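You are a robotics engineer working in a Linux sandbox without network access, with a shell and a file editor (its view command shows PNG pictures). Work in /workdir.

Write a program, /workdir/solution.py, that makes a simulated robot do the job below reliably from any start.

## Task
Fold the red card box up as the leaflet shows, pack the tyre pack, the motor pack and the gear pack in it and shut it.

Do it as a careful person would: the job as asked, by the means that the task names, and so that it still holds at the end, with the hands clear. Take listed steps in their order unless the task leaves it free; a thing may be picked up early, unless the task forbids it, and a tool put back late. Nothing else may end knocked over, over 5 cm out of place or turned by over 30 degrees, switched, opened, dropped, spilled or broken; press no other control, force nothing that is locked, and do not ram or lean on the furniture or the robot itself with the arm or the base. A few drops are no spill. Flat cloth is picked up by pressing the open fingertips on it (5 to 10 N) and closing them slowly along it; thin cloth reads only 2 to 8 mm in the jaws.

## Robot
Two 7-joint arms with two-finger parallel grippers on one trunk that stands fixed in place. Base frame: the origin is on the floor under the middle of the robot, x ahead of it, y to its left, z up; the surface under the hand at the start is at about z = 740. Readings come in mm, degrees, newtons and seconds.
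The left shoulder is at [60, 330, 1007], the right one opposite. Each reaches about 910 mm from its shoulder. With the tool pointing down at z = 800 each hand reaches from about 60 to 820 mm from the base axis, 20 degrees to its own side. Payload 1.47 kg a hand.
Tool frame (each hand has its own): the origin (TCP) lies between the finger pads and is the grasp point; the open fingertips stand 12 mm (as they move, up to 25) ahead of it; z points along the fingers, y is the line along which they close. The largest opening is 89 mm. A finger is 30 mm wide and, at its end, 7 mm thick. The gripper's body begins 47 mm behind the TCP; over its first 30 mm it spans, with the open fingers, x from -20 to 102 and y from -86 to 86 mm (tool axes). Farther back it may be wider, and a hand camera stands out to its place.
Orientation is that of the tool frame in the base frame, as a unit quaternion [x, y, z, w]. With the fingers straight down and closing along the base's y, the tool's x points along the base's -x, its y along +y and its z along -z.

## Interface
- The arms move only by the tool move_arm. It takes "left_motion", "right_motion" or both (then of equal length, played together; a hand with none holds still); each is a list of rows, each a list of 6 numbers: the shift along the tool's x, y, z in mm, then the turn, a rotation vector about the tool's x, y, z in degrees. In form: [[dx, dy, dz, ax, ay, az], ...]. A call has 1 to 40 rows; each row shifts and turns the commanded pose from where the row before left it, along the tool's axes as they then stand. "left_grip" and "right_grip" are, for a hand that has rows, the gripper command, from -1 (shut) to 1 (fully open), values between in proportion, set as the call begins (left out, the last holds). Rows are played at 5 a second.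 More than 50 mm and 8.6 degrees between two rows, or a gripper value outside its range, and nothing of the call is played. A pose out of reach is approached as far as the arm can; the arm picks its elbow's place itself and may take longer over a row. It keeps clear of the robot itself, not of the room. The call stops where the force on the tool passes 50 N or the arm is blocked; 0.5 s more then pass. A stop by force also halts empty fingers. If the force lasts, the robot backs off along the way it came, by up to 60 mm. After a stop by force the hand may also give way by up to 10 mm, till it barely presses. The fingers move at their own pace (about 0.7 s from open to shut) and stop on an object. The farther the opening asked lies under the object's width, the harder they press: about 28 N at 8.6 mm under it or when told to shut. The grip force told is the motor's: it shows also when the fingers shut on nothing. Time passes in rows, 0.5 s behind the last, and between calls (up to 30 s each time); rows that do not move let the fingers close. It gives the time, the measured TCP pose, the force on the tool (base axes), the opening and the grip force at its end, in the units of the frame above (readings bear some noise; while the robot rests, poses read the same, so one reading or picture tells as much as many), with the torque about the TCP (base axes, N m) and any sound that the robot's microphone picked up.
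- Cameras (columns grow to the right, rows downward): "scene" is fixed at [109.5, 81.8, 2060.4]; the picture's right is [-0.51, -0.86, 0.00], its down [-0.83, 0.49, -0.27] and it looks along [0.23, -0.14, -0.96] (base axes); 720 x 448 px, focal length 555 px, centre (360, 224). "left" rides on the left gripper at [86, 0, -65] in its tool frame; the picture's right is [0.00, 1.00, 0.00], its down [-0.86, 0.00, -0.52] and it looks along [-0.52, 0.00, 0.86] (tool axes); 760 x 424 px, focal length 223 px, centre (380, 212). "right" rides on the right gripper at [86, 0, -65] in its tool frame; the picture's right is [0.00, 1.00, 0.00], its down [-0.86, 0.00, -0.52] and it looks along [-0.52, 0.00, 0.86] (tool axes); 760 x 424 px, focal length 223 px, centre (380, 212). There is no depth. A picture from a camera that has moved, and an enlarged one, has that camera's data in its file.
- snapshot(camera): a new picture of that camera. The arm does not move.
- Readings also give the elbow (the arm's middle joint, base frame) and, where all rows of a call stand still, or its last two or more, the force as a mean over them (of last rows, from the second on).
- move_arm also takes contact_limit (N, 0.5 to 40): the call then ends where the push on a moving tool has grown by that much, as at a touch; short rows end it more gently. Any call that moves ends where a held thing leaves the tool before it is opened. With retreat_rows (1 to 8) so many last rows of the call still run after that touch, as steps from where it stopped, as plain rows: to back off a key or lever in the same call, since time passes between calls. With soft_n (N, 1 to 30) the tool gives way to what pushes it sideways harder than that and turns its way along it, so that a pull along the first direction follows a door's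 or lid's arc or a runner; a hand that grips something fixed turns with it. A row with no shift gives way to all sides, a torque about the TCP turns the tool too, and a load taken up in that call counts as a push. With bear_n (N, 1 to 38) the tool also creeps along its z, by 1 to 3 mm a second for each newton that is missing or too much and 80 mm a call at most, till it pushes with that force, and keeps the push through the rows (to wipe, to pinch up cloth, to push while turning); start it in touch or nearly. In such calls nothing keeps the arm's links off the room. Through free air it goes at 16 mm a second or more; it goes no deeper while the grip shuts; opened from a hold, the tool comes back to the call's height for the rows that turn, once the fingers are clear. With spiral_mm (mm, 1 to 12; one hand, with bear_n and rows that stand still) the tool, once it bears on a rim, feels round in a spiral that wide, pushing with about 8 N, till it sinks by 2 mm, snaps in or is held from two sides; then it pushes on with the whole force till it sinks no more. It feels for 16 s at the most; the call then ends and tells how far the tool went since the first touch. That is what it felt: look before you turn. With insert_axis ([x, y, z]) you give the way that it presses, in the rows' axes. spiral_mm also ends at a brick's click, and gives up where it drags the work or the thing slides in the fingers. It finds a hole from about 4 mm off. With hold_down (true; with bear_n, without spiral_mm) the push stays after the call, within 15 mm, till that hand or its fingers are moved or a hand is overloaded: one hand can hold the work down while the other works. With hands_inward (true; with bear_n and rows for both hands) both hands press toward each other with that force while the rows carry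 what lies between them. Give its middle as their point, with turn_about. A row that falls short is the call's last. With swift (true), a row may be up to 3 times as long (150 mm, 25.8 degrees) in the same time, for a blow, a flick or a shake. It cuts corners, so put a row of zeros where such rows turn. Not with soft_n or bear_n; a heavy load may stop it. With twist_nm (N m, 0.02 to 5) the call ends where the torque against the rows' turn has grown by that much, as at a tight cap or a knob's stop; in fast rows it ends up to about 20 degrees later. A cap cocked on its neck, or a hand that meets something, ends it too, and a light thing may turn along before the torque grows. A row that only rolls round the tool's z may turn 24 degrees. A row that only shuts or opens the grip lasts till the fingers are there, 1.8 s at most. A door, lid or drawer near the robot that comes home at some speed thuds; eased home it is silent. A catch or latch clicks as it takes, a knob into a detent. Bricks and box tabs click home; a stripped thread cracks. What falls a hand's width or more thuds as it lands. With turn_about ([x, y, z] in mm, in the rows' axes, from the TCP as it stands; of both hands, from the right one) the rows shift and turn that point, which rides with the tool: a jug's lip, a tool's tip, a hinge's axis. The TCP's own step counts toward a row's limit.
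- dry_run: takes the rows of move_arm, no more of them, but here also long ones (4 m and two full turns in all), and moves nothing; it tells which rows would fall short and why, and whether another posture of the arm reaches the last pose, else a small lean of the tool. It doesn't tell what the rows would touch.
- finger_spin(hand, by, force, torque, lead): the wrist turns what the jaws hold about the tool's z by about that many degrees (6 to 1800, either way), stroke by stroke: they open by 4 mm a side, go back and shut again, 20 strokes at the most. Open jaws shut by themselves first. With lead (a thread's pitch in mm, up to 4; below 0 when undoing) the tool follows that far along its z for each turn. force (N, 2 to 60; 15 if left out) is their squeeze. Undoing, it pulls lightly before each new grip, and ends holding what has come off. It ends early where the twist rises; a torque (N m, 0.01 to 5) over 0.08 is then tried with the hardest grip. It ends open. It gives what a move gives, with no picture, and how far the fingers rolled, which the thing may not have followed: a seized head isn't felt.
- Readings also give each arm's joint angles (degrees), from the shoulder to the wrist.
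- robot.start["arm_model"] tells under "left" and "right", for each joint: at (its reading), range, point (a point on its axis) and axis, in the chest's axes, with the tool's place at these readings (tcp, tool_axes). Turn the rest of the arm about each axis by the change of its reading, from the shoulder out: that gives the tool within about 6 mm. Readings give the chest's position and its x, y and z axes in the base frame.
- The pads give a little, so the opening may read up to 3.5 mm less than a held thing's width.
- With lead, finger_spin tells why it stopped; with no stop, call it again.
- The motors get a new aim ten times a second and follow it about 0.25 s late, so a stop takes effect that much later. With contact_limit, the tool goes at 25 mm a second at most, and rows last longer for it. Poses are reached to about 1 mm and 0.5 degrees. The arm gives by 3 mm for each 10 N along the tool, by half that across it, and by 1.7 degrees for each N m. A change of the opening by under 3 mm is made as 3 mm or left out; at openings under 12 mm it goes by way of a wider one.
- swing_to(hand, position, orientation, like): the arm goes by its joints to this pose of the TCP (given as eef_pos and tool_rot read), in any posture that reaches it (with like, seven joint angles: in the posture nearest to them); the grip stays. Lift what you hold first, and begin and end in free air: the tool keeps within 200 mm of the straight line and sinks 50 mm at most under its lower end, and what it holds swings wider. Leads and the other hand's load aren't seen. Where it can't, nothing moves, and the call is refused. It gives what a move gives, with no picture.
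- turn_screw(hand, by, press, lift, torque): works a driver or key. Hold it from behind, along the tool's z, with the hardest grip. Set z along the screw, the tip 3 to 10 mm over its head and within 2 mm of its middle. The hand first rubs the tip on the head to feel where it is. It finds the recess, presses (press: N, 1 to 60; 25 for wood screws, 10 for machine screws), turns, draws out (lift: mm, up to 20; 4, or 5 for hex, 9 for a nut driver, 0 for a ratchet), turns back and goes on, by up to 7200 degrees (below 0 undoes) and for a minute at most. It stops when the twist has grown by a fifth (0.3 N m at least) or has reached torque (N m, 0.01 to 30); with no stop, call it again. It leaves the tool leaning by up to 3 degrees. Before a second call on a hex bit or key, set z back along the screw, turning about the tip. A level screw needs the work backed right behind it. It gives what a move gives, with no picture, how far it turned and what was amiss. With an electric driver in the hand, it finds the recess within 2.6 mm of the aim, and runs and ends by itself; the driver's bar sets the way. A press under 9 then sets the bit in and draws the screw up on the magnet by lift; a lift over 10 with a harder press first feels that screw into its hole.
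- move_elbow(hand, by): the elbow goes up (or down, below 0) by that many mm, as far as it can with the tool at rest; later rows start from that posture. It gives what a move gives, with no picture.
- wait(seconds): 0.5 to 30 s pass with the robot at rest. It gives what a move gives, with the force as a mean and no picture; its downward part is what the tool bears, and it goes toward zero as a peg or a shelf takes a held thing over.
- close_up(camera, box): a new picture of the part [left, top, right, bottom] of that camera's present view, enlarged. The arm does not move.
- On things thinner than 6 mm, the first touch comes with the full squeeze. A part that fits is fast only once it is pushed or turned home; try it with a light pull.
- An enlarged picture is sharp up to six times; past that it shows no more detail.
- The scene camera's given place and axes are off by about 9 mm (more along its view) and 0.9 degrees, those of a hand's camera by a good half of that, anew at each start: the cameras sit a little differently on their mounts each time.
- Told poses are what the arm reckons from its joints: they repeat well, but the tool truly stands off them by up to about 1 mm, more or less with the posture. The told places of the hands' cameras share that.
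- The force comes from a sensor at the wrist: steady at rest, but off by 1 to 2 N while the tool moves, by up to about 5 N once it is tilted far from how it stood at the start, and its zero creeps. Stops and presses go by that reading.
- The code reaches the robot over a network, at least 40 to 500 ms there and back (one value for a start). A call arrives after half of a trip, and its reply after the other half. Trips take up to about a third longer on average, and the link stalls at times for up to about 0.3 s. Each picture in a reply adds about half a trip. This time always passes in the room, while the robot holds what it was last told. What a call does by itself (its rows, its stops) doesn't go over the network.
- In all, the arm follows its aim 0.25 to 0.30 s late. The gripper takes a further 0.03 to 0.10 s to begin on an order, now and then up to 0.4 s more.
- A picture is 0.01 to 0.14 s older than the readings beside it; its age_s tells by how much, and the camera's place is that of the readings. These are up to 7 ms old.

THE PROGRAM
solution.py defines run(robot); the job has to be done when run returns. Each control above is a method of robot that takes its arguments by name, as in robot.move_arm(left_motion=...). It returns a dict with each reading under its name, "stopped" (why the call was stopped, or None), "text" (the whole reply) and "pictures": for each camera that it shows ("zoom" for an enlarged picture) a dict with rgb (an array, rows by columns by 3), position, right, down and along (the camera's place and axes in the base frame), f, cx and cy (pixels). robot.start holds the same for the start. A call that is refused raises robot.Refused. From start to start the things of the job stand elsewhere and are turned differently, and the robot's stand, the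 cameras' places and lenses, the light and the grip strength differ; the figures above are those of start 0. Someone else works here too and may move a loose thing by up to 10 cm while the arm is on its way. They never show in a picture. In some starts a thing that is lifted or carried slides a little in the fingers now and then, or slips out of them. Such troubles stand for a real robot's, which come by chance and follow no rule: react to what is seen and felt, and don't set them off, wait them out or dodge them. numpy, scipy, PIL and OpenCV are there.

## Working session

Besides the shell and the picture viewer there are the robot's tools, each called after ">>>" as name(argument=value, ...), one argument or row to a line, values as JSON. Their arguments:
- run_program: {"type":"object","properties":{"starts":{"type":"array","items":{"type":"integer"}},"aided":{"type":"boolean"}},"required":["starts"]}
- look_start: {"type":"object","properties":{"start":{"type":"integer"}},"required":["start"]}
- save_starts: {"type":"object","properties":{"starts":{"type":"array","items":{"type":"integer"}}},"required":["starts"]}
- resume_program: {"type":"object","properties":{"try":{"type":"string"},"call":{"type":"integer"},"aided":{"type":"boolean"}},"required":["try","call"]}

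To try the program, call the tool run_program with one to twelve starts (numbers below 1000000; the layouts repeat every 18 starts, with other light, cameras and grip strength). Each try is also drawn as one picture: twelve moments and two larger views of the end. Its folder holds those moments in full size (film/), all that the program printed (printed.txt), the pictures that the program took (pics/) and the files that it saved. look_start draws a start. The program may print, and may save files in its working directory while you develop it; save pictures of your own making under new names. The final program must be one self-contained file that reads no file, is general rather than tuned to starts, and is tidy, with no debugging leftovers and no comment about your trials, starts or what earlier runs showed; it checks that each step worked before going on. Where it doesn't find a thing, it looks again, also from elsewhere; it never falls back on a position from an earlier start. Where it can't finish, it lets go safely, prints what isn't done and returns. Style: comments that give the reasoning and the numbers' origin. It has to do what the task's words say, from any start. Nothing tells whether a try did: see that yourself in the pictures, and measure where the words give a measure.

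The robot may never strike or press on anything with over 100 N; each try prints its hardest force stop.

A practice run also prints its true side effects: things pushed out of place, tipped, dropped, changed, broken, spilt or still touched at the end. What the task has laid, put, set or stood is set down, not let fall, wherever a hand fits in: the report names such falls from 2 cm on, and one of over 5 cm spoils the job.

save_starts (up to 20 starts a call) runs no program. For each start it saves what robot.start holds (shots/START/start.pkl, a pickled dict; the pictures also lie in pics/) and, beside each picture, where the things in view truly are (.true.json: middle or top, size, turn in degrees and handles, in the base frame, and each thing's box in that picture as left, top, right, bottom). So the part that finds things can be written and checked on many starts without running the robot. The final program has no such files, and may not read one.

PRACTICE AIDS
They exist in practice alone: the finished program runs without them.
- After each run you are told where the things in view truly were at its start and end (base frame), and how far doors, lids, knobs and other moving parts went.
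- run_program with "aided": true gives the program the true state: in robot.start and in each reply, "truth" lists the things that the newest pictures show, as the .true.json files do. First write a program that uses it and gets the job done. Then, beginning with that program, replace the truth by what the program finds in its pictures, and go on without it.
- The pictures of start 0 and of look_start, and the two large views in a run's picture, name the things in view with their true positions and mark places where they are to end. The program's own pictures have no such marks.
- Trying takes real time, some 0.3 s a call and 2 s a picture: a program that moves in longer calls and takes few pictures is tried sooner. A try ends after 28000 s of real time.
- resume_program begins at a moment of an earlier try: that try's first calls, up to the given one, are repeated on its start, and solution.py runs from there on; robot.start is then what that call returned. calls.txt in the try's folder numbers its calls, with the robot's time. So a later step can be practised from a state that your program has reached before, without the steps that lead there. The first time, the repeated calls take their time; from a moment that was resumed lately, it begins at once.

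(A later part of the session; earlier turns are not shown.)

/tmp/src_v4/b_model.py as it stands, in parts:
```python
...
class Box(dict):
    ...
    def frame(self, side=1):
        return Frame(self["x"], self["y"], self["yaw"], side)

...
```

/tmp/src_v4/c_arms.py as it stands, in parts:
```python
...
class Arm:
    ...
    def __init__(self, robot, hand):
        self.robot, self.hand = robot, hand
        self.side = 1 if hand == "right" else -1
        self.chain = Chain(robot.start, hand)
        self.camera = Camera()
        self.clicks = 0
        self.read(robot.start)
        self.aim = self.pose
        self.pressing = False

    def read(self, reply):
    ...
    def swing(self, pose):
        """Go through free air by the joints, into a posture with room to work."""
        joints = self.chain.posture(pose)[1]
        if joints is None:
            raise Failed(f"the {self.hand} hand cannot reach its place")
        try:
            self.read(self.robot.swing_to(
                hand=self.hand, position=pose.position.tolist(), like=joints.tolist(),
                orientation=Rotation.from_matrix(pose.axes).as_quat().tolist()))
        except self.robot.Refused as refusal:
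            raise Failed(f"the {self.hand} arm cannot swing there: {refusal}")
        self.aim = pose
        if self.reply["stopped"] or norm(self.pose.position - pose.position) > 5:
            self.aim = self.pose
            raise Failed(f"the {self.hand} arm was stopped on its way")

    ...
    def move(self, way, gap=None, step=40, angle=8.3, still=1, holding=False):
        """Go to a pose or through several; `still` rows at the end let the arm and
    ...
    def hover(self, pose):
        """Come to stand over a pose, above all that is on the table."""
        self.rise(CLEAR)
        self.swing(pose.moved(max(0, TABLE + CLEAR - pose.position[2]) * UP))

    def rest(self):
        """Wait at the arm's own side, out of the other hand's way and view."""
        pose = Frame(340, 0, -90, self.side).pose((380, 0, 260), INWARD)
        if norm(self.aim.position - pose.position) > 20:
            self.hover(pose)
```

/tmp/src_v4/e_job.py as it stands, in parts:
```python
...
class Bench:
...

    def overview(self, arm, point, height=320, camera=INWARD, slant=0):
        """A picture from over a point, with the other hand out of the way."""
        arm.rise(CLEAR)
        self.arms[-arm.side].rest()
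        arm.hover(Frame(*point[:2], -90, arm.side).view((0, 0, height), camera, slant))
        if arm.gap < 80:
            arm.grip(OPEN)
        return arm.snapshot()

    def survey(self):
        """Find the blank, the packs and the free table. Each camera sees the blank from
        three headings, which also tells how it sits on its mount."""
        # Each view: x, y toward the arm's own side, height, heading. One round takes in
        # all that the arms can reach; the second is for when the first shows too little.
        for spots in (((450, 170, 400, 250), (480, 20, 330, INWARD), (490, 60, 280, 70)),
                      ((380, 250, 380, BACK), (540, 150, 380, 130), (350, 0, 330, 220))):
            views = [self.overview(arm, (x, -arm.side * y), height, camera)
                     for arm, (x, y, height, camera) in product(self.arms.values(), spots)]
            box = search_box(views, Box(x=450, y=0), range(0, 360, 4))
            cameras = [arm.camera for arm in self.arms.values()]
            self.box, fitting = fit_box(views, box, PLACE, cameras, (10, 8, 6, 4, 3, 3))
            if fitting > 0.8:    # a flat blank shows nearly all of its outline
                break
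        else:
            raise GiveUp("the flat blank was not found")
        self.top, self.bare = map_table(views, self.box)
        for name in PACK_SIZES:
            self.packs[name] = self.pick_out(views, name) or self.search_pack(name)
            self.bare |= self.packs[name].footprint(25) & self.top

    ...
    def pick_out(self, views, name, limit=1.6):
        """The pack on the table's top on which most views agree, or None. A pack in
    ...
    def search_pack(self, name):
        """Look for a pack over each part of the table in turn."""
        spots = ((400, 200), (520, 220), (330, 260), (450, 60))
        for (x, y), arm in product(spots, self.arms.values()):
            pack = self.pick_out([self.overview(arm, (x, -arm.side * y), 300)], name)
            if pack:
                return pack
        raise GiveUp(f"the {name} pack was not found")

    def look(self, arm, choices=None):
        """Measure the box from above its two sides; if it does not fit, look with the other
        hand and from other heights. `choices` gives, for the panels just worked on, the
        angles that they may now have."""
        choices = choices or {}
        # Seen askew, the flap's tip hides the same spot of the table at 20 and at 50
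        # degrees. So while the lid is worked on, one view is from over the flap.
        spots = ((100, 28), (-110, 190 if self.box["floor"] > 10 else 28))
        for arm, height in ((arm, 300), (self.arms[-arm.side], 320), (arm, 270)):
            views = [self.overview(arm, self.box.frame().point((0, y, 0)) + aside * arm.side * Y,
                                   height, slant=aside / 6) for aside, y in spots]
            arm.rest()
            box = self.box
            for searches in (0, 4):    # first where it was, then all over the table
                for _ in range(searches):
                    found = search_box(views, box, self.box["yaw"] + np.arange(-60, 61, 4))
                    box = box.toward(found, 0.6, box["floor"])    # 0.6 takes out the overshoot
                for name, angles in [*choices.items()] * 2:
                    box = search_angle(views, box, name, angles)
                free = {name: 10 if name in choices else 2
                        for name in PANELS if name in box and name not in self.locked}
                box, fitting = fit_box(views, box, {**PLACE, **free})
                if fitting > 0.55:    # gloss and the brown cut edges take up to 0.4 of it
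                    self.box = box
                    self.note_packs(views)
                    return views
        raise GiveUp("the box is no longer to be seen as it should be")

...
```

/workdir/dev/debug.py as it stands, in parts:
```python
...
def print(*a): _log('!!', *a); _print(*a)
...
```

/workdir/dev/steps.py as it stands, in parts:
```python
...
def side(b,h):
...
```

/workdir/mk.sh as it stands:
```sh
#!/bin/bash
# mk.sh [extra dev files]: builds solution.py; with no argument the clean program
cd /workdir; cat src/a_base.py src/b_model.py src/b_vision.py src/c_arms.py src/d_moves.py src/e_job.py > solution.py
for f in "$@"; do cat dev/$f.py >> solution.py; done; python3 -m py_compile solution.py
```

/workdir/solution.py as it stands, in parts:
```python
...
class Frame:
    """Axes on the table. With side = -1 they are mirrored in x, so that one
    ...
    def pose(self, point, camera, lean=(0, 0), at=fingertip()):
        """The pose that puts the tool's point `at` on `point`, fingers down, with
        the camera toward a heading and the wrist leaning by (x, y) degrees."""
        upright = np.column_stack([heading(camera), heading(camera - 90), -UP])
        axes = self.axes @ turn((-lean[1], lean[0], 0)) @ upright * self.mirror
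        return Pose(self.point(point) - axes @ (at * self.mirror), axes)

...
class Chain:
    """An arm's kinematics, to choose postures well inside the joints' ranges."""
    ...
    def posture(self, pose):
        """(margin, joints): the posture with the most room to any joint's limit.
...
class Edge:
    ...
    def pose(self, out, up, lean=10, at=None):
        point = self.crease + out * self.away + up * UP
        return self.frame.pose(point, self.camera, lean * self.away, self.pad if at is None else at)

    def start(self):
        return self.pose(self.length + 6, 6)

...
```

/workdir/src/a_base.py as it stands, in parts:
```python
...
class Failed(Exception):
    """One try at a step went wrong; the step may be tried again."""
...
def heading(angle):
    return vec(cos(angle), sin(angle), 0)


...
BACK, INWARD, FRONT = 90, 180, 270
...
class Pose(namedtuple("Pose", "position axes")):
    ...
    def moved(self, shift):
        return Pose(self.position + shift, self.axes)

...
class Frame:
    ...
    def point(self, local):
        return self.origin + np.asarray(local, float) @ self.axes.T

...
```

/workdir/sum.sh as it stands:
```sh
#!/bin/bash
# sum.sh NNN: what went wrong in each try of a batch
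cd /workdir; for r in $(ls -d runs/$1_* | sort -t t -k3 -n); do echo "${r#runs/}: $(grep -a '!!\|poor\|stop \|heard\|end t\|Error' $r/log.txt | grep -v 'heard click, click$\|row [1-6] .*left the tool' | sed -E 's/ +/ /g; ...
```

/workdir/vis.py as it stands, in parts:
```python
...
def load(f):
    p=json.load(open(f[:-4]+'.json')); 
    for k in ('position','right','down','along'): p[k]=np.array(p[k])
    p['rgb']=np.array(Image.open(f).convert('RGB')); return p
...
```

View /workdir/runs/067_start42002/film.png

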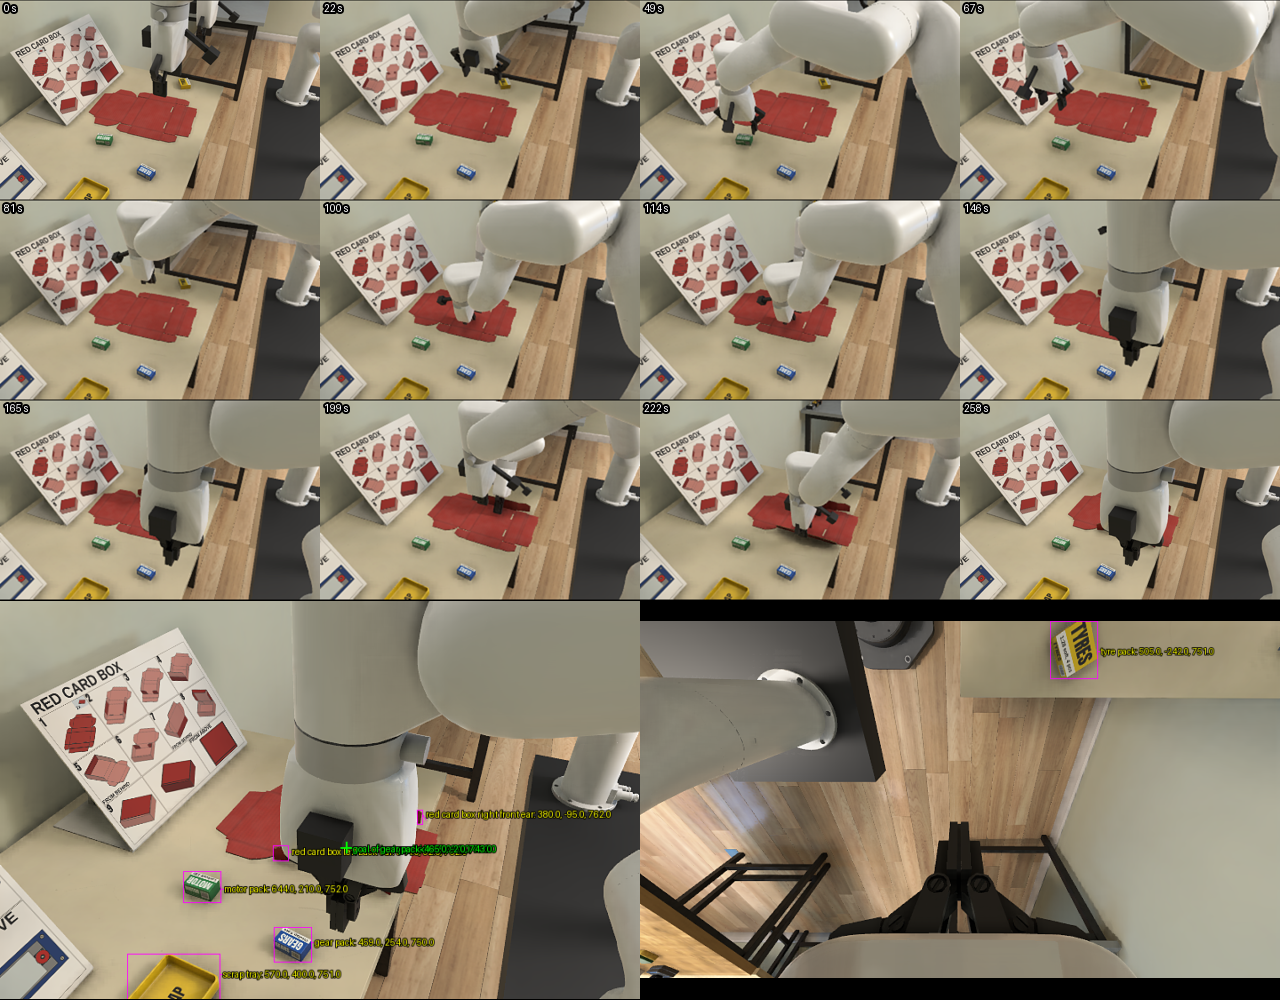

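```bash
cd /workdir && for r in 040_start5 044_start12 056_start10219 056_start6111; do echo "== $r"; cut -c1-220 runs/$r/printed.txt | head -6; done; grep -a -B3 -A3 "no way there" runs/040_start5/log.txt runs/044_start12/log.txt | cut -c1-200; grep -n -i "refus" runs/067_start42002/calls.txt | head; head -3 runs/067_start42002/calls.txt; ls runs/067_start42002
```

```text
== 040_start5
folding the left side: the left arm cannot swing there: it found no way there; nothing moved
folding the left side: the left hand was stopped: stopped in row 13 (left hand): the force on the tool passed its limit at 50 N (the readings are from after the stop); the commanded pose is now the measured one
Stopped: folding the left side did not work. Not done: fold the sides, fold the right front ear, fold the left front ear, start the front wall, lock the front wall, fold the right back ear, fold the left back ear, fold t
== 044_start12
packing the motor pack: the right arm cannot swing there: it found no way there; nothing moved
packing the motor pack: the right arm cannot swing there: it found no way there; nothing moved
packing the motor pack: the right arm cannot swing there: it found no way there; nothing moved
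packing the motor pack: the right arm cannot swing there: it found no way there; nothing moved
Stopped: the motor pack could not be put in. Not done: put the motor pack in, put the gear pack in, shut the lid.
== 056_start10219
folding the right side: the right arm cannot swing there: it found no way there; nothing moved
== 056_start6111
packing the tyre pack: the left arm cannot swing there: it found no way there; nothing moved
packing the tyre pack: the left arm cannot swing there: it found no way there; nothing moved
packing the tyre pack: the left arm cannot swing there: it found no way there; nothing moved
packing the tyre pack: the left arm cannot swing there: it found no way there; nothing moved
packing the tyre pack: the left arm cannot swing there: it found no way there; nothing moved
packing the tyre pack: the left arm cannot swing there: it found no way there; nothing moved
runs/040_start5/log.txt-[55]   recheck q0.90 421 104 270 err [-0.8  1.3 -0.3]
runs/040_start5/log.txt-[67]   look q0.80 417 -1 270 err [-0.2  0.4 -0.1] Rsi=88 Rfrea=-20 Rbaea=-22
runs/040_start5/log.txt-[67] * folding the left side
runs/040_start5/log.txt:[68] !! folding the left side: the left arm cannot swing there: it found no way there; nothing moved
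runs/040_start5/log.txt-[74]   look q0.76 417 -0 270 err [-0.2  1.  -0.3] Rsi=92(89) Rfrea=-14(-21) Rbaea=-22 Lsi=-1 Lfrea=0 Lbaea=-1
runs/040_start5/log.txt-[79]   press right [-1.2  1.4 30.9] z 26.3
runs/040_start5/log.txt-[80]   recheck q0.77 417 -2 270 err [-0.1 -1.1 -0. ]
--
runs/044_start12/log.txt-[410]   put tyre [381.9 -42.4 360.1] true ([382.0, -42.0, 754.0], -180.0, 0)
runs/044_start12/log.txt-[416]   look q0.79 381 -1 270 err [ 0.6 -1.9  0.4] floo=0 fron=89 top=80 inne=99 back=42 flap=47 Rsi=93(90) Rfrea=84(90) Rbaea=87 Rwi=95 Lsi=87 Lfrea=81(90) Lbaea=84 Lwi=97
runs/044_start12/log.txt-[416] == put the motor pack in
runs/044_start12/log.txt:[417] !! packing the motor pack: the right arm cannot swing there: it found no way there; nothing moved
runs/044_start12/log.txt-[422]   look q0.78 380 -0 270 err [ 0.  -1.4  0.2] floo=0 fron=89 top=80 inne=99 back=42 flap=48 Rsi=92 Rfrea=84(90) Rbaea=87 Rwi=94 Lsi=87 Lfrea=80(90) Lbaea=83(86) Lwi=97
runs/044_start12/log.txt:[423] !! packing the motor pack: the right arm cannot swing there: it found no way there; nothing moved
runs/044_start12/log.txt-[428]   look q0.73 380 -0 270 err [ 0.2 -1.1 -0. ] floo=0 fron=89 top=80 inne=99 back=42 flap=47 Rsi=92 Rfrea=84(90) Rbaea=87 Rwi=94 Lsi=87 Lfrea=80(90) Lbaea=83(86) Lwi=96
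runs/044_start12/log.txt:[429] !! packing the motor pack: the right arm cannot swing there: it found no way there; nothing moved
runs/044_start12/log.txt-[434]   look q0.74 380 -0 270 err [ 0.1 -1.5  0. ] floo=0 fron=89 top=80 inne=99 back=42 flap=48 Rsi=92 Rfrea=84(90) Rbaea=87 Rwi=94 Lsi=88 Lfrea=80(90) Lbaea=82(86) Lwi=96
runs/044_start12/log.txt:[435] !! packing the motor pack: the right arm cannot swing there: it found no way there; nothing moved
runs/044_start12/log.txt-[440]   look q0.79 380 -0 270 err [-0.2 -1.3  0.1] floo=0 fron=89 top=80 inne=99 back=42 flap=47 Rsi=91 Rfrea=83(90) Rbaea=87 Rwi=94 Lsi=88 Lfrea=80(90) Lbaea=82(86) Lwi=97
runs/044_start12/log.txt-[440] !! Stopped: the motor pack could not be put in. Not done: put the motor pack in, put the gear pack in, shut the lid.
runs/044_start12/log.txt-[440] end t=887
1 1.9 s swing_to
2 4.3 s swing_to
3 4.5 s snapshot
calls.txt
film
film.png
pics
printed.txt
solution.py
```

>>> save_starts(
  starts=[42002],
)

```text
shots/42002: start.pkl, pics/000_scene.true.json, pics/000_right.true.json, pics/000_left.true.json
```

```bash
cd /workdir && ./mk.sh && python3 - <<'E'
import pickle, numpy as np, solution as S
from scipy.spatial.transform import Rotation
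st=pickle.load(open('shots/42002/start.pkl','rb'))
ch=S.Chain(st,'right'); pose=S.Frame(340,0,-90,1).pose((380,0,260),S.INWARD)
j=ch.posture(pose)[1]
open('solution.py','w').write(f'''
def run(robot):
    s=robot.start
    print(s['right_eef_pos'], s['right_joint angles'], s['left_eef_pos'], s['left_joint angles'], s['right_elbow'], s['left_elbow'])
    goal=dict(position={pose.position.tolist()}, like={j.tolist()}, orientation={Rotation.from_matrix(pose.axes).as_quat().tolist()})
    back=dict(position=list(s['right_eef_pos']), like=list(s['right_joint angles']), orientation=list(s['right_tool_rot']))
    out=''
    for k in range(8):
        for g in (goal, back):
            for t in range(6):
                try:
                    r=robot.swing_to(hand='right', **g); out+='O' if g is goal else 'b'; break
                except robot.Refused as e:
                    out+='x'; last=str(e)
            else:
                print(out, last); return
        out+=' '
    print(out, [round(v) for v in goal['like']])
''')
E
```

```text
(no output)
```

>>> resume_program(
  try="067_start42002",
  call=106,
)

```text
start 42002: the program ran to its end; ended at 298 s after 17 calls; force stops 0; side effects: none; picture: runs/069_start42002/film.png
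truly, at the start (base frame, mm): red card box middle [546.0, -6.0, 741.0], turned -85.0 degrees; tyre pack middle [505.0, -242.0, 751.0], turned -58.0 degrees; red card box inside top [547.0, -6.0, 743.0], turned -85.0 degrees; motor pack middle [643.0, 191.0, 752.0], turned 15.0 degrees; gear pack middle [459.0, 254.0, 750.0], turned -8.0 degrees; red card box right front ear middle [472.0, -120.0, 741.0], turned to -0.0 degrees (shut 90.0, open 0.0); red card box right side middle [555.0, -113.0, 741.0], turned to 0.0 degrees (shut 90.0, open 0.0); red card box inner wall middle [417.0, -17.0, 741.0], turned to 0.0 degrees (shut 90.0, open 0.0); red card box wall top middle [440.0, -15.0, 741.0], turned to -0.0 degrees (shut 90.0, open 0.0); red card box front wall middle [464.0, -13.0, 741.0], turned to -0.0 degrees (shut 90.0, open 0.0); red card box left front ear middle [452.0, 93.0, 741.0], turned to -0.0 degrees (shut 90.0, open 0.0); red card box left side middle [536.0, 101.0, 741.0], turned to 0.0 degrees (shut 90.0, open 0.0); red card box right back ear middle [636.0, -105.0, 741.0], turned to 0.0 degrees (shut 90.0, open 0.0); red card box left back ear middle [617.0, 108.0, 741.0], turned to 0.0 degrees (shut 90.0, open 0.0); red card box back wall middle [628.0, 2.0, 741.0], turned to -0.0 degrees (shut 90.0, open 0.0); scrap tray middle [570.0, 400.0, 751.0], turned -93.0 degrees
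truly, at the end (base frame, mm): red card box middle [463.0, -2.0, 741.0], turned -90.0 degrees; tyre pack middle [505.0, -242.0, 751.0], turned -58.0 degrees; red card box inside top [465.0, -2.0, 743.0], turned -90.0 degrees; motor pack middle [644.0, 210.0, 752.0], turned 0.0 degrees; gear pack middle [459.0, 254.0, 750.0], turned -8.0 degrees; red card box left side middle [463.0, 86.0, 762.0], turned to 88.1 degrees (shut 90.0, open 0.0); red card box right side middle [463.0, -89.0, 762.0], turned to 87.2 degrees (shut 90.0, open 0.0); red card box left back ear middle [544.0, 92.0, 762.0], turned to -16.9 degrees (shut 90.0, open 0.0); red card box left front ear middle [381.0, 93.0, 762.0], turned to -17.0 degrees (shut 90.0, open 0.0); red card box right front ear middle [380.0, -95.0, 762.0], turned to -13.2 degrees (shut 90.0, open 0.0); red card box right back ear middle [544.0, -95.0, 762.0], turned to -13.1 degrees (shut 90.0, open 0.0); red card box front wall middle [381.0, -1.0, 742.0], turned to 0.2 degrees (shut 90.0, open 0.0); red card box back wall middle [545.0, -2.0, 742.0], turned to 0.0 degrees (shut 90.0, open 0.0); red card box wall top middle [357.0, -1.0, 742.0], turned to -0.0 degrees (shut 90.0, open 0.0); red card box inner wall middle [334.0, -1.0, 742.0], turned to -0.0 degrees (shut 90.0, open 0.0); red card box left lid wing middle [625.0, 95.0, 742.0], turned to 0.0 degrees (shut 90.0, open 0.0)
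truly, parts that move: red card box right front ear turns from 90 (shut) to 0 (open) degrees: -0 at the start, -28.4 to -0 on the way, -13.2 at the end; red card box right side turns from 90 (shut) to 0 (open) degrees: 0 at the start, 0 to 146.6 on the way, 87.2 at the end; red card box inner wall turns from 90 (shut) to 0 (open) degrees: 0 at the start, 0 to 0 on the way, -0 at the end; red card box wall top turns from 90 (shut) to 0 (open) degrees: -0 at the start, -0 to -0 on the way, -0 at the end; red card box front wall turns from 90 (shut) to 0 (open) degrees: -0 at the start, -0 to 0.2 on the way, 0.2 at the end; red card box left front ear turns from 90 (shut) to 0 (open) degrees: -0 at the start, -37.7 to 0.1 on the way, -17 at the end; red card box left side turns from 90 (shut) to 0 (open) degrees: 0 at the start, 0 to 148.8 on the way, 88.1 at the end; red card box right back ear turns from 90 (shut) to 0 (open) degrees: 0 at the start, -28.3 to 0.1 on the way, -13.1 at the end
[458.1, -41.0, 929.0] [-61.9, 16.2, 93.4, 130.0, 8.3, 38.5, -156.3] [463.9, 126.0, 929.4] [-10.5, -5.1, 31.1, 130.2, 21.6, 50.7, -172.3] [143.2, -375.0, 1288.9] [83.0, 307.0, 1303.0]
xOb Ob Ob Ob Ob Ob Ob Ob  [-10, -39, 0, 141, 0, 78, -100]
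```

```bash
cd /workdir && python3 - <<'E'
def edit(p, pairs):
    s=open(p).read()
    for old,new in pairs:
        assert s.count(old)==1, old; s=s.replace(old,new)
    open(p,'w').write(s)
edit('src/c_arms.py', [('''        """Go through free air by the joints, into a posture with room to work."""
''','''        """Go through free air by the joints, into a posture with room to work. The robot
        may miss a way that is there, so it is asked again, from ever nearer the arm's side."""
'''),('''        try:
            self.read(self.robot.swing_to(
                hand=self.hand, position=pose.position.tolist(), like=joints.tolist(),
                orientation=Rotation.from_matrix(pose.axes).as_quat().tolist()))
        except self.robot.Refused as refusal:
            raise Failed(f"the {self.hand} arm cannot swing there: {refusal}")
''','''        for _ in range(5):
            try:
                self.read(self.robot.swing_to(
                    hand=self.hand, position=pose.position.tolist(), like=joints.tolist(),
                    orientation=Rotation.from_matrix(pose.axes).as_quat().tolist()))
                break
            except self.robot.Refused:
                self.move(self.aim.moved((self.home.position - self.aim.position) / 8))
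        else:
            raise Failed(f"the {self.hand} arm finds no way to its place")
'''),('''        pose = Frame(340, 0, -90, self.side).pose((380, 0, 260), INWARD)
        if norm(self.aim.position - pose.position) > 20:
            self.hover(pose)
''','''        if norm(self.aim.position - self.home.position) > 20:
            self.hover(self.home)
'''),('''        self.chain = Chain(robot.start, hand)
''','''        self.home = Frame(340, 0, -90, self.side).pose((380, 0, 260), INWARD)
        self.chain = Chain(robot.start, hand)
''')])
edit('src/e_job.py', [('''            views = [self.overview(arm, self.box.frame().point((0, y, 0)) + aside * arm.side * Y,
                                   height, slant=aside / 6) for aside, y in spots]
            arm.rest()
            box = self.box
''','''            box = self.box
            try:
                views = [self.overview(arm, box.frame().point((0, y, 0)) + aside * arm.side * Y,
                                       height, slant=aside / 6) for aside, y in spots]
                arm.rest()
            except Failed as reason:
                print(f"looking at the box: {reason}")
                continue
''')])
E
cat > dev/sab6.py <<'E'
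# swings are refused at random, up to four times running
_run6 = run
class _Balky:
    def __init__(s, r): s._r = r; s.start = r.start; s.Refused = r.Refused; s.left = 0; s.rng = np.random.default_rng(int(r.start['pictures']['left']['rgb'].sum())); s.fresh = True
    def __getattr__(s, k):
        f = getattr(s._r, k)
        if k != 'swing_to': return f
        def g(**kw):
            if s.fresh: s.left = s.rng.choice([0, 1, 2, 3, 4, 5], p=[.77, .1, .05, .03, .03, .02]); s.fresh = False
            if s.left:
                s.left -= 1; s.n = getattr(s, 'n', 0) + 1
                if s.n == 5: s.fresh = True; s.n = 0
                raise s.Refused('test')
            s.fresh = True; s.n = 0
            return f(**kw)
        return g
def run(robot): _run6(_Balky(robot))
E
./mk.sh debug sab6 && awk 'length>100{print FILENAME": "FNR}' src/*.py; echo built
```

```text
built
```

>>> run_program(
  starts=[42002,30041,30042,30043,30044,30045],
  aided=true,
)

```text
start 42002: the program ran to its end; ended at 1279 s after 579 calls; force stops 0; side effects: none; picture: runs/070_start42002/film.png
truly, at the start (base frame, mm): red card box middle [546.0, -6.0, 741.0], turned -85.0 degrees; tyre pack middle [505.0, -242.0, 751.0], turned -58.0 degrees; red card box inside top [547.0, -6.0, 743.0], turned -85.0 degrees; motor pack middle [643.0, 191.0, 752.0], turned 15.0 degrees; gear pack middle [459.0, 254.0, 750.0], turned -8.0 degrees; red card box right front ear middle [472.0, -120.0, 741.0], turned to -0.0 degrees (shut 90.0, open 0.0); red card box right side middle [555.0, -113.0, 741.0], turned to 0.0 degrees (shut 90.0, open 0.0); red card box inner wall middle [417.0, -17.0, 741.0], turned to 0.0 degrees (shut 90.0, open 0.0); red card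 box wall top middle [440.0, -15.0, 741.0], turned to -0.0 degrees (shut 90.0, open 0.0); red card box front wall middle [464.0, -13.0, 741.0], turned to -0.0 degrees (shut 90.0, open 0.0); red card box left front ear middle [452.0, 93.0, 741.0], turned to -0.0 degrees (shut 90.0, open 0.0); red card box left side middle [536.0, 101.0, 741.0], turned to 0.0 degrees (shut 90.0, open 0.0); red card box right back ear middle [636.0, -105.0, 741.0], turned to 0.0 degrees (shut 90.0, open 0.0); red card box left back ear middle [617.0, 108.0, 741.0], turned to 0.0 degrees (shut 90.0, open 0.0); red card box back wall middle [628.0, 2.0, 741.0], turned to -0.0 degrees (shut 90.0, open 0.0); scrap tray middle [570.0, 400.0, 751.0], turned -93.0 degrees
truly, at the end (base frame, mm): red card box middle [433.0, 0.0, 741.0], turned -91.0 degrees; tyre pack middle [435.0, -41.0, 754.0], turned -1.0 degrees; red card box inside top [434.0, 0.0, 743.0], turned -91.0 degrees; motor pack middle [435.0, 5.0, 755.0], turned -1.0 degrees; gear pack middle [434.0, 48.0, 753.0], turned -1.0 degrees; scrap tray middle [570.0, 400.0, 751.0], turned -93.0 degrees; red card box left side middle [434.0, 87.0, 762.0], turned to 89.2 degrees (shut 90.0, open 0.0); red card box right side middle [432.0, -86.0, 762.0], turned to 89.9 degrees (shut 90.0, open 0.0); red card box left lid wing middle [438.0, 81.0, 768.0], turned to 95.5 degrees (shut 90.0, open 0.0); red card box right lid wing middle [436.0, -80.0, 768.0], turned to 96.0 degrees (shut 90.0, open 0.0); red card box right back ear middle [490.0, -63.0, 762.0], turned to 89.3 degrees (shut 90.0, open 0.0); red card box left back ear middle [492.0, 63.0, 762.0], turned to 89.3 degrees (shut 90.0, open 0.0); red card box wall top middle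 [374.0, 1.0, 783.0], turned to 81.6 degrees (shut 90.0, open 0.0)
truly, parts that move: red card box right front ear turns from 90 (shut) to 0 (open) degrees: -0 at the start, -27.9 to 145 on the way, 89.5 at the end; red card box right side turns from 90 (shut) to 0 (open) degrees: 0 at the start, 0 to 146.5 on the way, 89.9 at the end; red card box inner wall turns from 90 (shut) to 0 (open) degrees: 0 at the start, 0 to 108.3 on the way, 97.6 at the end; red card box wall top turns from 90 (shut) to 0 (open) degrees: -0 at the start, -0 to 98.5 on the way, 81.6 at the end; red card box front wall turns from 90 (shut) to 0 (open) degrees: -0 at the start, -0 to 90.8 on the way, 89.4 at the end; red card box left front ear turns from 90 (shut) to 0 (open) degrees: -0 at the start, -35.2 to 144.3 on the way, 89.5 at the end; red card box left side turns from 90 (shut) to 0 (open) degrees: 0 at the start, 0 to 148.1 on the way, 89.2 at the end; red card box right back ear turns from 90 (shut) to 0 (open) degrees: 0 at the start, -27.9 to 144.9 on the way, 89.3 at the end
looking at the box: the left arm finds no way to its place
looking at the box: the right arm finds no way to its place
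packing the gear pack: it slipped

start 30041: the program ran to its end; ended at 1199 s after 598 calls; force stops 0; side effects: none; picture: runs/070_start30041/film.png
truly, at the start (base frame, mm): red card box middle [405.0, -90.0, 741.0], turned -115.0 degrees; tyre pack middle [376.0, -281.0, 751.0], turned -95.0 degrees; red card box inside top [407.0, -90.0, 743.0], turned -115.0 degrees; motor pack middle [420.0, 146.0, 752.0], turned -23.0 degrees; gear pack middle [509.0, 209.0, 750.0], turned 57.0 degrees; red card box right back ear middle [434.0, -221.0, 741.0], turned to 0.0 degrees (shut 90.0, open 0.0); red card box left front ear middle [374.0, 43.0, 741.0], turned to -0.0 degrees (shut 90.0, open 0.0); red card box right side middle [360.0, -187.0, 741.0], turned to 0.0 degrees (shut 90.0, open 0.0); red card box back wall middle [480.0, -124.0, 741.0], turned to -0.0 degrees (shut 90.0, open 0.0); scrap tray middle [420.0, 350.0, 751.0], turned -93.0 degrees; red card box left side middle [450.0, 8.0, 741.0], turned to 0.0 degrees (shut 90.0, open 0.0); red card box right lid wing middle [511.0, -246.0, 741.0], turned to 0.0 degrees (shut 90.0, open 0.0); red card box lid middle [550.0, -156.0, 741.0], turned to -0.0 degrees (shut 90.0, open 0.0); red card box right front ear middle [284.0, -151.0, 741.0], turned to -0.0 degrees (shut 90.0, open 0.0); red card box front wall middle [330.0, -55.0, 741.0], turned to -0.0 degrees (shut 90.0, open 0.0); red card box left back ear middle [524.0, -27.0, 741.0], turned to 0.0 degrees (shut 90.0, open 0.0)
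truly, at the end (base frame, mm): red card box middle [375.0, 1.0, 741.0], turned -90.0 degrees; tyre pack middle [377.0, -42.0, 754.0], turned -179.0 degrees; red card box inside top [376.0, 1.0, 743.0], turned -90.0 degrees; motor pack middle [377.0, 3.0, 755.0], turned 1.0 degrees; gear pack middle [377.0, 47.0, 753.0], turned 0.0 degrees; scrap tray middle [420.0, 350.0, 751.0], turned -93.0 degrees; red card box left side middle [375.0, 88.0, 762.0], turned to 89.0 degrees (shut 90.0, open 0.0); red card box right side middle [375.0, -86.0, 762.0], turned to 90.1 degrees (shut 90.0, open 0.0); red card box left lid wing middle [379.0, 82.0, 768.0], turned to 94.6 degrees (shut 90.0, open 0.0); red card box right lid wing middle [379.0, -80.0, 768.0], turned to 94.1 degrees (shut 90.0, open 0.0); leaflet middle [648.0, 555.0, 873.0], turned -90.0 degrees; red card box left back ear middle [433.0, 64.0, 762.0], turned to 89.2 degrees (shut 90.0, open 0.0); red card box right back ear middle [433.0, -62.0, 762.0], turned to 89.3 degrees (shut 90.0, open 0.0)
truly, parts that move: red card box right back ear turns from 90 (shut) to 0 (open) degrees: 0 at the start, -40.8 to 145.6 on the way, 89.3 at the end; red card box left front ear turns from 90 (shut) to 0 (open) degrees: -0 at the start, -36.1 to 144.9 on the way, 89.5 at the end; red card box right side turns from 90 (shut) to 0 (open) degrees: 0 at the start, 0 to 149.4 on the way, 90.1 at the end; red card box back wall turns from 90 (shut) to 0 (open) degrees: -0 at the start, -0.5 to 90.6 on the way, 86.9 at the end; red card box left side turns from 90 (shut) to 0 (open) degrees: 0 at the start, 0 to 148.3 on the way, 89 at the end; red card box right lid wing turns from 90 (shut) to 0 (open) degrees: 0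 at the start, 0 to 159 on the way, 94.1 at the end; red card box lid turns from 90 (shut) to 0 (open) degrees: -0 at the start, -0.1 to 92.8 on the way, 92.8 at the end; red card box right front ear turns from 90 (shut) to 0 (open) degrees: -0 at the start, -40.8 to 145 on the way, 89.5 at the end
looking at the box: the right arm finds no way to its place
packing the tyre pack: the right arm finds no way to its place

start 30042: the program ran to its end; ended at 5 s after 2 calls; force stops 0; side effects: none; picture: runs/070_start30042/film.png
truly, at the start (base frame, mm): red card box middle [496.0, -70.0, 741.0], turned -57.0 degrees; tyre pack middle [473.0, -309.0, 751.0], turned -81.0 degrees; red card box inside top [497.0, -69.0, 743.0], turned -57.0 degrees; motor pack middle [499.0, 174.0, 752.0], turned -132.0 degrees; gear pack middle [355.0, 156.0, 750.0], turned 137.0 degrees; red card box right front ear middle [484.0, -205.0, 741.0], turned to -0.0 degrees (shut 90.0, open 0.0); red card box right side middle [554.0, -160.0, 741.0], turned to 0.0 degrees (shut 90.0, open 0.0); red card box right back ear middle [622.0, -115.0, 741.0], turned to 0.0 degrees (shut 90.0, open 0.0); red card box left back ear middle [506.0, 64.0, 741.0], turned to 0.0 degrees (shut 90.0, open 0.0); scrap tray middle [520.0, 300.0, 751.0], turned -93.0 degrees; red card box front wall middle [427.0, -114.0, 741.0], turned to -0.0 degrees (shut 90.0, open 0.0); red card box wall top middle [407.0, -127.0, 741.0], turned to -0.0 degrees (shut 90.0, open 0.0); red card box left side middle [437.0, 20.0, 741.0], turned to 0.0 degrees (shut 90.0, open 0.0); red card box inner wall middle [387.0, -140.0, 741.0], turned to 0.0 degrees (shut 90.0, open 0.0); red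 card box left lid wing middle [579.0, 100.0, 741.0], turned to 0.0 degrees (shut 90.0, open 0.0); red card box right lid wing middle [684.0, -63.0, 741.0], turned to 0.0 degrees (shut 90.0, open 0.0)
truly, at the end (base frame, mm): red card box middle [496.0, -70.0, 741.0], turned -57.0 degrees; tyre pack middle [473.0, -309.0, 751.0], turned -81.0 degrees; red card box inside top [497.0, -69.0, 743.0], turned -57.0 degrees; motor pack middle [499.0, 174.0, 752.0], turned -132.0 degrees; gear pack middle [355.0, 156.0, 750.0], turned 137.0 degrees; red thumb nut middle [540.0, 437.0, 791.0], turned -90.0 degrees; scrap tray middle [520.0, 300.0, 751.0], turned -93.0 degrees; gearbox cover middle [540.0, 505.0, 767.0], turned -90.0 degrees; drive gear middle [540.0, 478.0, 764.0], turned -84.0 degrees; red card box right front ear middle [484.0, -205.0, 741.0], turned to -0.0 degrees (shut 90.0, open 0.0); red card box inner wall middle [387.0, -140.0, 741.0], turned to 0.0 degrees (shut 90.0, open 0.0); red card box wall top middle [407.0, -127.0, 741.0], turned to -0.0 degrees (shut 90.0, open 0.0); red card box front wall middle [427.0, -114.0, 741.0], turned to -0.0 degrees (shut 90.0, open 0.0); red card box right side middle [554.0, -160.0, 741.0], turned to 0.0 degrees (shut 90.0, open 0.0); new gear middle [490.0, 675.0, 750.0], turned -80.0 degrees
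truly, parts that move: red card box right front ear turns from 90 (shut) to 0 (open) degrees: -0 at the start, -0 to -0 on the way, -0 at the end; red card box right side turns from 90 (shut) to 0 (open) degrees: 0 at the start, 0 to 0 on the way, 0 at the end; red card box right back ear turns from 90 (shut) to 0 (open) degrees: 0 at the start, 0 to 0 on the way, 0 at the end; red card box left back ear turns from 90 (shut) to 0 (open) degrees: 0 at the start, 0 to 0 on the way, 0 at the end; red card box front wall turns from 90 (shut) to 0 (open) degrees: -0 at the start, -0 to -0 on the way, -0 at the end; red card box wall top turns from 90 (shut) to 0 (open) degrees: -0 at the start, -0 to -0 on the way, -0 at the end; red card box left side turns from 90 (shut) to 0 (open) degrees: 0 at the start, 0 to 0 on the way, 0 at the end; red card box inner wall turns from 90 (shut) to 0 (open) degrees: 0 at the start, 0 to 0 on the way, 0 at the end
Stopped: unsupported operand type(s) for +: 'function' and 'int'. Not done: find the blank and the packs, fold the sides, fold the right front ear, fold the left front ear, start the front wall, lock the front wall, fold the right back ear, fold the left back ear, fold the back wall, fold the flap, fold the right wing, fold the left wing, stand the box up, put the tyre pack in, put the motor pack in, put the gear pack in, shut the lid.

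start 30043: the program ran to its end; ended at 25 s after 13 calls; force stops 0; side effects: none; picture: runs/070_start30043/film.png
truly, at the start (base frame, mm): red card box middle [492.0, -14.0, 741.0], turned -101.0 degrees; tyre pack middle [447.0, -247.0, 751.0], turned -96.0 degrees; red card box inside top [494.0, -14.0, 743.0], turned -101.0 degrees; motor pack middle [497.0, 215.0, 752.0], turned 42.0 degrees; gear pack middle [674.0, 125.0, 750.0], turned 139.0 degrees; red card box right side middle [471.0, -119.0, 741.0], turned to 0.0 degrees (shut 90.0, open 0.0); red card box right front ear middle [389.0, -102.0, 741.0], turned to -0.0 degrees (shut 90.0, open 0.0); red card box right back ear middle [551.0, -135.0, 741.0], turned to 0.0 degrees (shut 90.0, open 0.0); red card box left front ear middle [430.0, 107.0, 741.0], turned to -0.0 degrees (shut 90.0, open 0.0); red card box left side middle [513.0, 91.0, 741.0], turned to 0.0 degrees (shut 90.0, open 0.0); red card box front wall middle [411.0, 2.0, 741.0], turned to -0.0 degrees (shut 90.0, open 0.0); red card box wall top middle [388.0, 7.0, 741.0], turned to -0.0 degrees (shut 90.0, open 0.0); red card box inner wall middle [365.0, 11.0, 741.0], turned to 0.0 degrees (shut 90.0, open 0.0); red card box right lid wing middle [632.0, -141.0, 741.0], turned to 0.0 degrees (shut 90.0, open 0.0); red card box back wall middle [573.0, -30.0, 741.0], turned to -0.0 degrees (shut 90.0, open 0.0); red card box left back ear middle [593.0, 75.0, 741.0], turned to 0.0 degrees (shut 90.0, open 0.0)
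truly, at the end (base frame, mm): red card box middle [492.0, -14.0, 741.0], turned -101.0 degrees; tyre pack middle [447.0, -247.0, 751.0], turned -96.0 degrees; red card box inside top [494.0, -14.0, 743.0], turned -101.0 degrees; motor pack middle [497.0, 215.0, 752.0], turned 42.0 degrees; gear pack middle [674.0, 125.0, 750.0], turned 139.0 degrees; scrap tray middle [520.0, 400.0, 751.0], turned -93.0 degrees; red thumb nut middle [540.0, 537.0, 791.0], turned -90.0 degrees; drive gear middle [540.0, 578.0, 764.0], turned -84.0 degrees; gearbox cover middle [540.0, 605.0, 767.0], turned -90.0 degrees; red card box right front ear middle [389.0, -102.0, 741.0], turned to -0.0 degrees (shut 90.0, open 0.0); red card box left front ear middle [430.0, 107.0, 741.0], turned to -0.0 degrees (shut 90.0, open 0.0); red card box right side middle [471.0, -119.0, 741.0], turned to 0.0 degrees (shut 90.0, open 0.0); red card box right back ear middle [551.0, -135.0, 741.0], turned to 0.0 degrees (shut 90.0, open 0.0); red card box left side middle [513.0, 91.0, 741.0], turned to 0.0 degrees (shut 90.0, open 0.0)
truly, parts that move: red card box right side turns from 90 (shut) to 0 (open) degrees: 0 at the start, 0 to 0 on the way, 0 at the end; red card box right front ear turns from 90 (shut) to 0 (open) degrees: -0 at the start, -0 to -0 on the way, -0 at the end; red card box right back ear turns from 90 (shut) to 0 (open) degrees: 0 at the start, 0 to 0 on the way, 0 at the end; red card box left front ear turns from 90 (shut) to 0 (open) degrees: -0 at the start, -0 to -0 on the way, -0 at the end; red card box left side turns from 90 (shut) to 0 (open) degrees: 0 at the start, 0 to 0 on the way, 0 at the end; red card box front wall turns from 90 (shut) to 0 (open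) degrees: -0 at the start, -0 to -0 on the way, -0 at the end; red card box wall top turns from 90 (shut) to 0 (open) degrees: -0 at the start, -0 to -0 on the way, -0 at the end; red card box inner wall turns from 90 (shut) to 0 (open) degrees: 0 at the start, 0 to 0 on the way, 0 at the end
Stopped: the right arm finds no way to its place. Not done: find the blank and the packs, fold the sides, fold the right front ear, fold the left front ear, start the front wall, lock the front wall, fold the right back ear, fold the left back ear, fold the back wall, fold the flap, fold the right wing, fold the left wing, stand the box up, put the tyre pack in, put the motor pack in, put the gear pack in, shut the lid.

start 30044: the program ran to its end; ended at 1392 s after 574 calls; force stops 0; side effects: none; picture: runs/070_start30044/film.png
truly, at the start (base frame, mm): red card box middle [350.0, 23.0, 741.0], turned -51.0 degrees; tyre pack middle [430.0, -174.0, 751.0], turned -137.0 degrees; red card box inside top [351.0, 24.0, 743.0], turned -51.0 degrees; motor pack middle [514.0, 294.0, 752.0], turned 91.0 degrees; gear pack middle [280.0, 208.0, 750.0], turned -172.0 degrees; scrap tray middle [420.0, 400.0, 751.0], turned -93.0 degrees; red card box left lid wing middle [416.0, 200.0, 741.0], turned to 0.0 degrees (shut 90.0, open 0.0); red card box lid flap middle [531.0, 168.0, 741.0], turned to 0.0 degrees (shut 90.0, open 0.0); red card box left back ear middle [347.0, 158.0, 741.0], turned to 0.0 degrees (shut 90.0, open 0.0); red card box lid middle [474.0, 123.0, 741.0], turned to -0.0 degrees (shut 90.0, open 0.0); red thumb nut middle [440.0, 537.0, 791.0], turned -90.0 degrees; red card box back wall middle [414.0, 75.0, 741.0],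 turned to -0.0 degrees (shut 90.0, open 0.0); red card box right front ear middle [351.0, -113.0, 741.0], turned to -0.0 degrees (shut 90.0, open 0.0); red card box right side middle [416.0, -60.0, 741.0], turned to 0.0 degrees (shut 90.0, open 0.0); red card box left side middle [283.0, 107.0, 741.0], turned to 0.0 degrees (shut 90.0, open 0.0); red card box right lid wing middle [537.0, 48.0, 741.0], turned to 0.0 degrees (shut 90.0, open 0.0)
truly, at the end (base frame, mm): red card box middle [374.0, 2.0, 741.0], turned -91.0 degrees; tyre pack middle [375.0, -38.0, 754.0], turned 179.0 degrees; red card box inside top [376.0, 2.0, 743.0], turned -91.0 degrees; motor pack middle [375.0, 10.0, 755.0], turned 179.0 degrees; gear pack middle [377.0, 48.0, 753.0], turned 179.0 degrees; scrap tray middle [420.0, 400.0, 751.0], turned -93.0 degrees; red card box left side middle [375.0, 89.0, 762.0], turned to 89.5 degrees (shut 90.0, open 0.0); red card box left lid wing middle [379.0, 82.0, 768.0], turned to 98.0 degrees (shut 90.0, open 0.0); red card box right side middle [373.0, -85.0, 762.0], turned to 90.0 degrees (shut 90.0, open 0.0); red card box right lid wing middle [378.0, -79.0, 768.0], turned to 94.5 degrees (shut 90.0, open 0.0); red card box left back ear middle [433.0, 65.0, 762.0], turned to 89.3 degrees (shut 90.0, open 0.0); red card box right back ear middle [432.0, -62.0, 762.0], turned to 89.3 degrees (shut 90.0, open 0.0); leaflet middle [649.0, 605.0, 873.0], turned -90.0 degrees; red card box wall top middle [315.0, 2.0, 783.0], turned to 81.8 degrees (shut 90.0, open 0.0)
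truly, parts that move: red card box left lid wing turns from 90 (shut) to 0 (open) degrees: 0 at the start, 0 to 165.6 on the way, 98 at the end; red card box lid flap turns from 90 (shut) to 0 (open) degrees: 0 at the start, 0 to 97.9 on the way, 86.3 at the end; red card box left back ear turns from 90 (shut) to 0 (open) degrees: 0 at the start, -48.9 to 144.7 on the way, 89.3 at the end; red card box lid turns from 90 (shut) to 0 (open) degrees: -0 at the start, -0.1 to 92.9 on the way, 92.9 at the end; red card box back wall turns from 90 (shut) to 0 (open) degrees: -0 at the start, -0.5 to 90.6 on the way, 86.9 at the end; red card box right front ear turns from 90 (shut) to 0 (open) degrees: -0 at the start, -24.7 to 145.8 on the way, 89.5 at the end; red card box right side turns from 90 (shut) to 0 (open) degrees: 0 at the start, 0 to 144.8 on the way, 90 at the end; red card box left side turns from 90 (shut) to 0 (open) degrees: 0 at the start, -0.1 to 151.5 on the way, 89.5 at the end
sliding the box: the right arm finds no way to its place

start 30045: the program ran to its end; ended at 1252 s after 594 calls; force stops 0; side effects: none; picture: runs/070_start30045/film.png
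truly, at the start (base frame, mm): red card box middle [477.0, 2.0, 741.0], turned -108.0 degrees; tyre pack middle [437.0, -171.0, 751.0], turned -48.0 degrees; red card box inside top [478.0, 1.0, 743.0], turned -108.0 degrees; motor pack middle [554.0, 227.0, 752.0], turned 178.0 degrees; gear pack middle [640.0, 161.0, 750.0], turned 169.0 degrees; red card box right side middle [443.0, -100.0, 741.0], turned to 0.0 degrees (shut 90.0, open 0.0); red card box right back ear middle [520.0, -125.0, 741.0], turned to 0.0 degrees (shut 90.0, open 0.0); red card box right front ear middle [363.0, -73.0, 741.0], turned to -0.0 degrees (shut 90.0, open 0.0); red card box right lid wing middle [599.0, -141.0, 741.0], turned to 0.0 degrees (shut 90.0, open 0.0); red card box left front ear middle [431.0, 130.0, 741.0], turned to -0.0 degrees (shut 90.0, open 0.0); red card box back wall middle [555.0, -24.0, 741.0], turned to -0.0 degrees (shut 90.0, open 0.0); red card box front wall middle [399.0, 28.0, 741.0], turned to -0.0 degrees (shut 90.0, open 0.0); red card box wall top middle [376.0, 35.0, 741.0], turned to -0.0 degrees (shut 90.0, open 0.0); red card box inner wall middle [354.0, 43.0, 741.0], turned to -0.0 degrees (shut 90.0, open 0.0); red card box lid middle [628.0, -48.0, 741.0], turned to -0.0 degrees (shut 90.0, open 0.0); red card box left side middle [511.0, 104.0, 741.0], turned to 0.0 degrees (shut 90.0, open 0.0)
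truly, at the end (base frame, mm): red card box middle [433.0, 2.0, 741.0], turned -90.0 degrees; tyre pack middle [435.0, -42.0, 754.0], turned 0.0 degrees; red card box inside top [435.0, 2.0, 743.0], turned -90.0 degrees; motor pack middle [434.0, 9.0, 755.0], turned 180.0 degrees; gear pack middle [436.0, 49.0, 753.0], turned -180.0 degrees; scrap tray middle [570.0, 400.0, 751.0], turned -93.0 degrees; red thumb nut middle [590.0, 537.0, 791.0], turned -90.0 degrees; red card box left side middle [433.0, 89.0, 762.0], turned to 89.0 degrees (shut 90.0, open 0.0); red card box left lid wing middle [438.0, 83.0, 768.0], turned to 94.5 degrees (shut 90.0, open 0.0); red card box right side middle [433.0, -85.0, 762.0], turned to 90.2 degrees (shut 90.0, open 0.0); red card box right lid wing middle [438.0, -79.0, 768.0], turned to 94.3 degrees (shut 90.0, open 0.0); drive gear middle [590.0, 578.0, 764.0], turned -84.0 degrees; gearbox cover middle [590.0, 605.0, 767.0], turned -90.0 degrees; red card box left back ear middle [492.0, 65.0, 762.0], turned to 89.2 degrees (shut 90.0, open 0.0); red card box right back ear middle [491.0, -61.0, 762.0], turned to 89.3 degrees (shut 90.0, open 0.0); red card box wall top middle [375.0, 2.0, 783.0], turned to 81.3 degrees (shut 90.0, open 0.0)
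truly, parts that move: red card box right side turns from 90 (shut) to 0 (open) degrees: 0 at the start, 0 to 146.7 on the way, 90.2 at the end; red card box right back ear turns from 90 (shut) to 0 (open) degrees: 0 at the start, -28.8 to 145.2 on the way, 89.3 at the end; red card box right front ear turns from 90 (shut) to 0 (open) degrees: -0 at the start, -28.9 to 145.4 on the way, 89.5 at the end; red card box right lid wing turns from 90 (shut) to 0 (open) degrees: 0 at the start, 0 to 159.2 on the way, 94.3 at the end; red card box left front ear turns from 90 (shut) to 0 (open) degrees: -0 at the start, -31 to 145.1 on the way, 89.5 at the end; red card box back wall turns from 90 (shut) to 0 (open) degrees: -0 at the start, -0.5 to 90.6 on the way, 86.9 at the end; red card box front wall turns from 90 (shut) to 0 (open) degrees: -0 at the start, -0 to 90.7 on the way, 89.3 at the end; red card box wall top turns from 90 (shut) to 0 (open) degrees: -0 at the start, -0 to 98.1 on the way, 81.3 at the end
looking at the box: the right arm finds no way to its place
```

```bash
cd /workdir && ./sum.sh 070 90 | cut -c1-420; python3 - <<'E'
def edit(p, pairs):
    s=open(p).read()
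    for old,new in pairs:
        assert s.count(old)==1, old; s=s.replace(old,new)
    open(p,'w').write(s)
edit('src/e_job.py', [('''    def survey(self):
''','''    def look_round(self, spots):
        """Pictures by each hand from those of the spots that it can get to. A spot is x,
        y toward the arm's own side, the height and the camera's heading."""
        for arm, (x, y, height, camera) in product(self.arms.values(), spots):
            try:
                yield self.overview(arm, (x, -arm.side * y), height, camera)
            except Failed as reason:
                print(f"looking round: {reason}")

    def survey(self):
'''),('''        # Each view: x, y toward the arm's own side, height, heading. One round takes in
        # all that the arms can reach; the second is for when the first shows too little.
''','''        # One round takes in all that the arms can reach; the second is for when the
        # first shows too little.
'''),('''            views = [self.overview(arm, (x, -arm.side * y), height, camera)
                     for arm, (x, y, height, camera) in product(self.arms.values(), spots)]
''','''            views = list(self.look_round(spots))
'''),('''        spots = ((400, 200), (520, 220), (330, 260), (450, 60))
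        for (x, y), arm in product(spots, self.arms.values()):
            pack = self.pick_out([self.overview(arm, (x, -arm.side * y), 300)], name)
            if pack:
                return pack
''','''        for x, y in ((400, 200), (520, 220), (330, 260), (450, 60)):
            for view in self.look_round([(x, y, 300, INWARD)]):
                pack = self.pick_out([view], name)
                if pack:
                    return pack
'''),('''    def overview(self, arm, point, height=320, camera=INWARD, slant=0):''','''    def overview(self, arm, point, height, camera=INWARD, slant=0):''')])
edit('dev/sab6.py', [("s.left = 0; s.rng","s.left = 0; s.n = 0; s.rng"),("s.n = getattr(s, 'n', 0) + 1","s.n += 1")])
E
grep -n "overview(" src/*.py; ./mk.sh debug sab6 && awk 'length>100{print FILENAME": "FNR}' src/*.py; echo built
```

```text
070_start30041: [484] !! looking at the box: the right arm finds no way to its place|[518] !! packing the tyre pack: the right arm finds no way to its place|[672] end t=1199 FINAL back=87 lid=93 fron=89 flap=86 inne=97|
070_start30042: [1] !! Stopped: unsupported operand type(s) for +: 'function' and 'int'. Not done: find th|[3] end t=5 FINAL fron=-0 inne=0 back=-0|
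070_start30043: [17] !! Stopped: the right arm finds no way to its place. Not done: find the blank and the|[18] end t=25 FINAL fron=-0 inne=0 back=-0 lid=-0|
070_start30044: [87] !! sliding the box: the right arm finds no way to its place|[635] end t=1391 FINAL flap=86 lid=93 back=87 fron=89 inne=97|
070_start30045: [135] !! looking at the box: the right arm finds no way to its place|[660] end t=1252 FINAL back=87 fron=89 inne=98 lid=93 flap=86|
070_start42002: [167] !! looking at the box: the left arm finds no way to its place|[378] !! looking at the box: the right arm finds no way to its place|[557] !! packing the gear pack: it slipped|[628] end t=1279 FINAL inne=98 fron=89 back=87 lid=93 flap=86|
src/e_job.py:21:    def overview(self, arm, point, height, camera=INWARD, slant=0):
src/e_job.py:35:                yield self.overview(arm, (x, -arm.side * y), height, camera)
src/e_job.py:94:                views = [self.overview(arm, box.frame().point((0, y, 0)) + aside * arm.side * Y,
built
```

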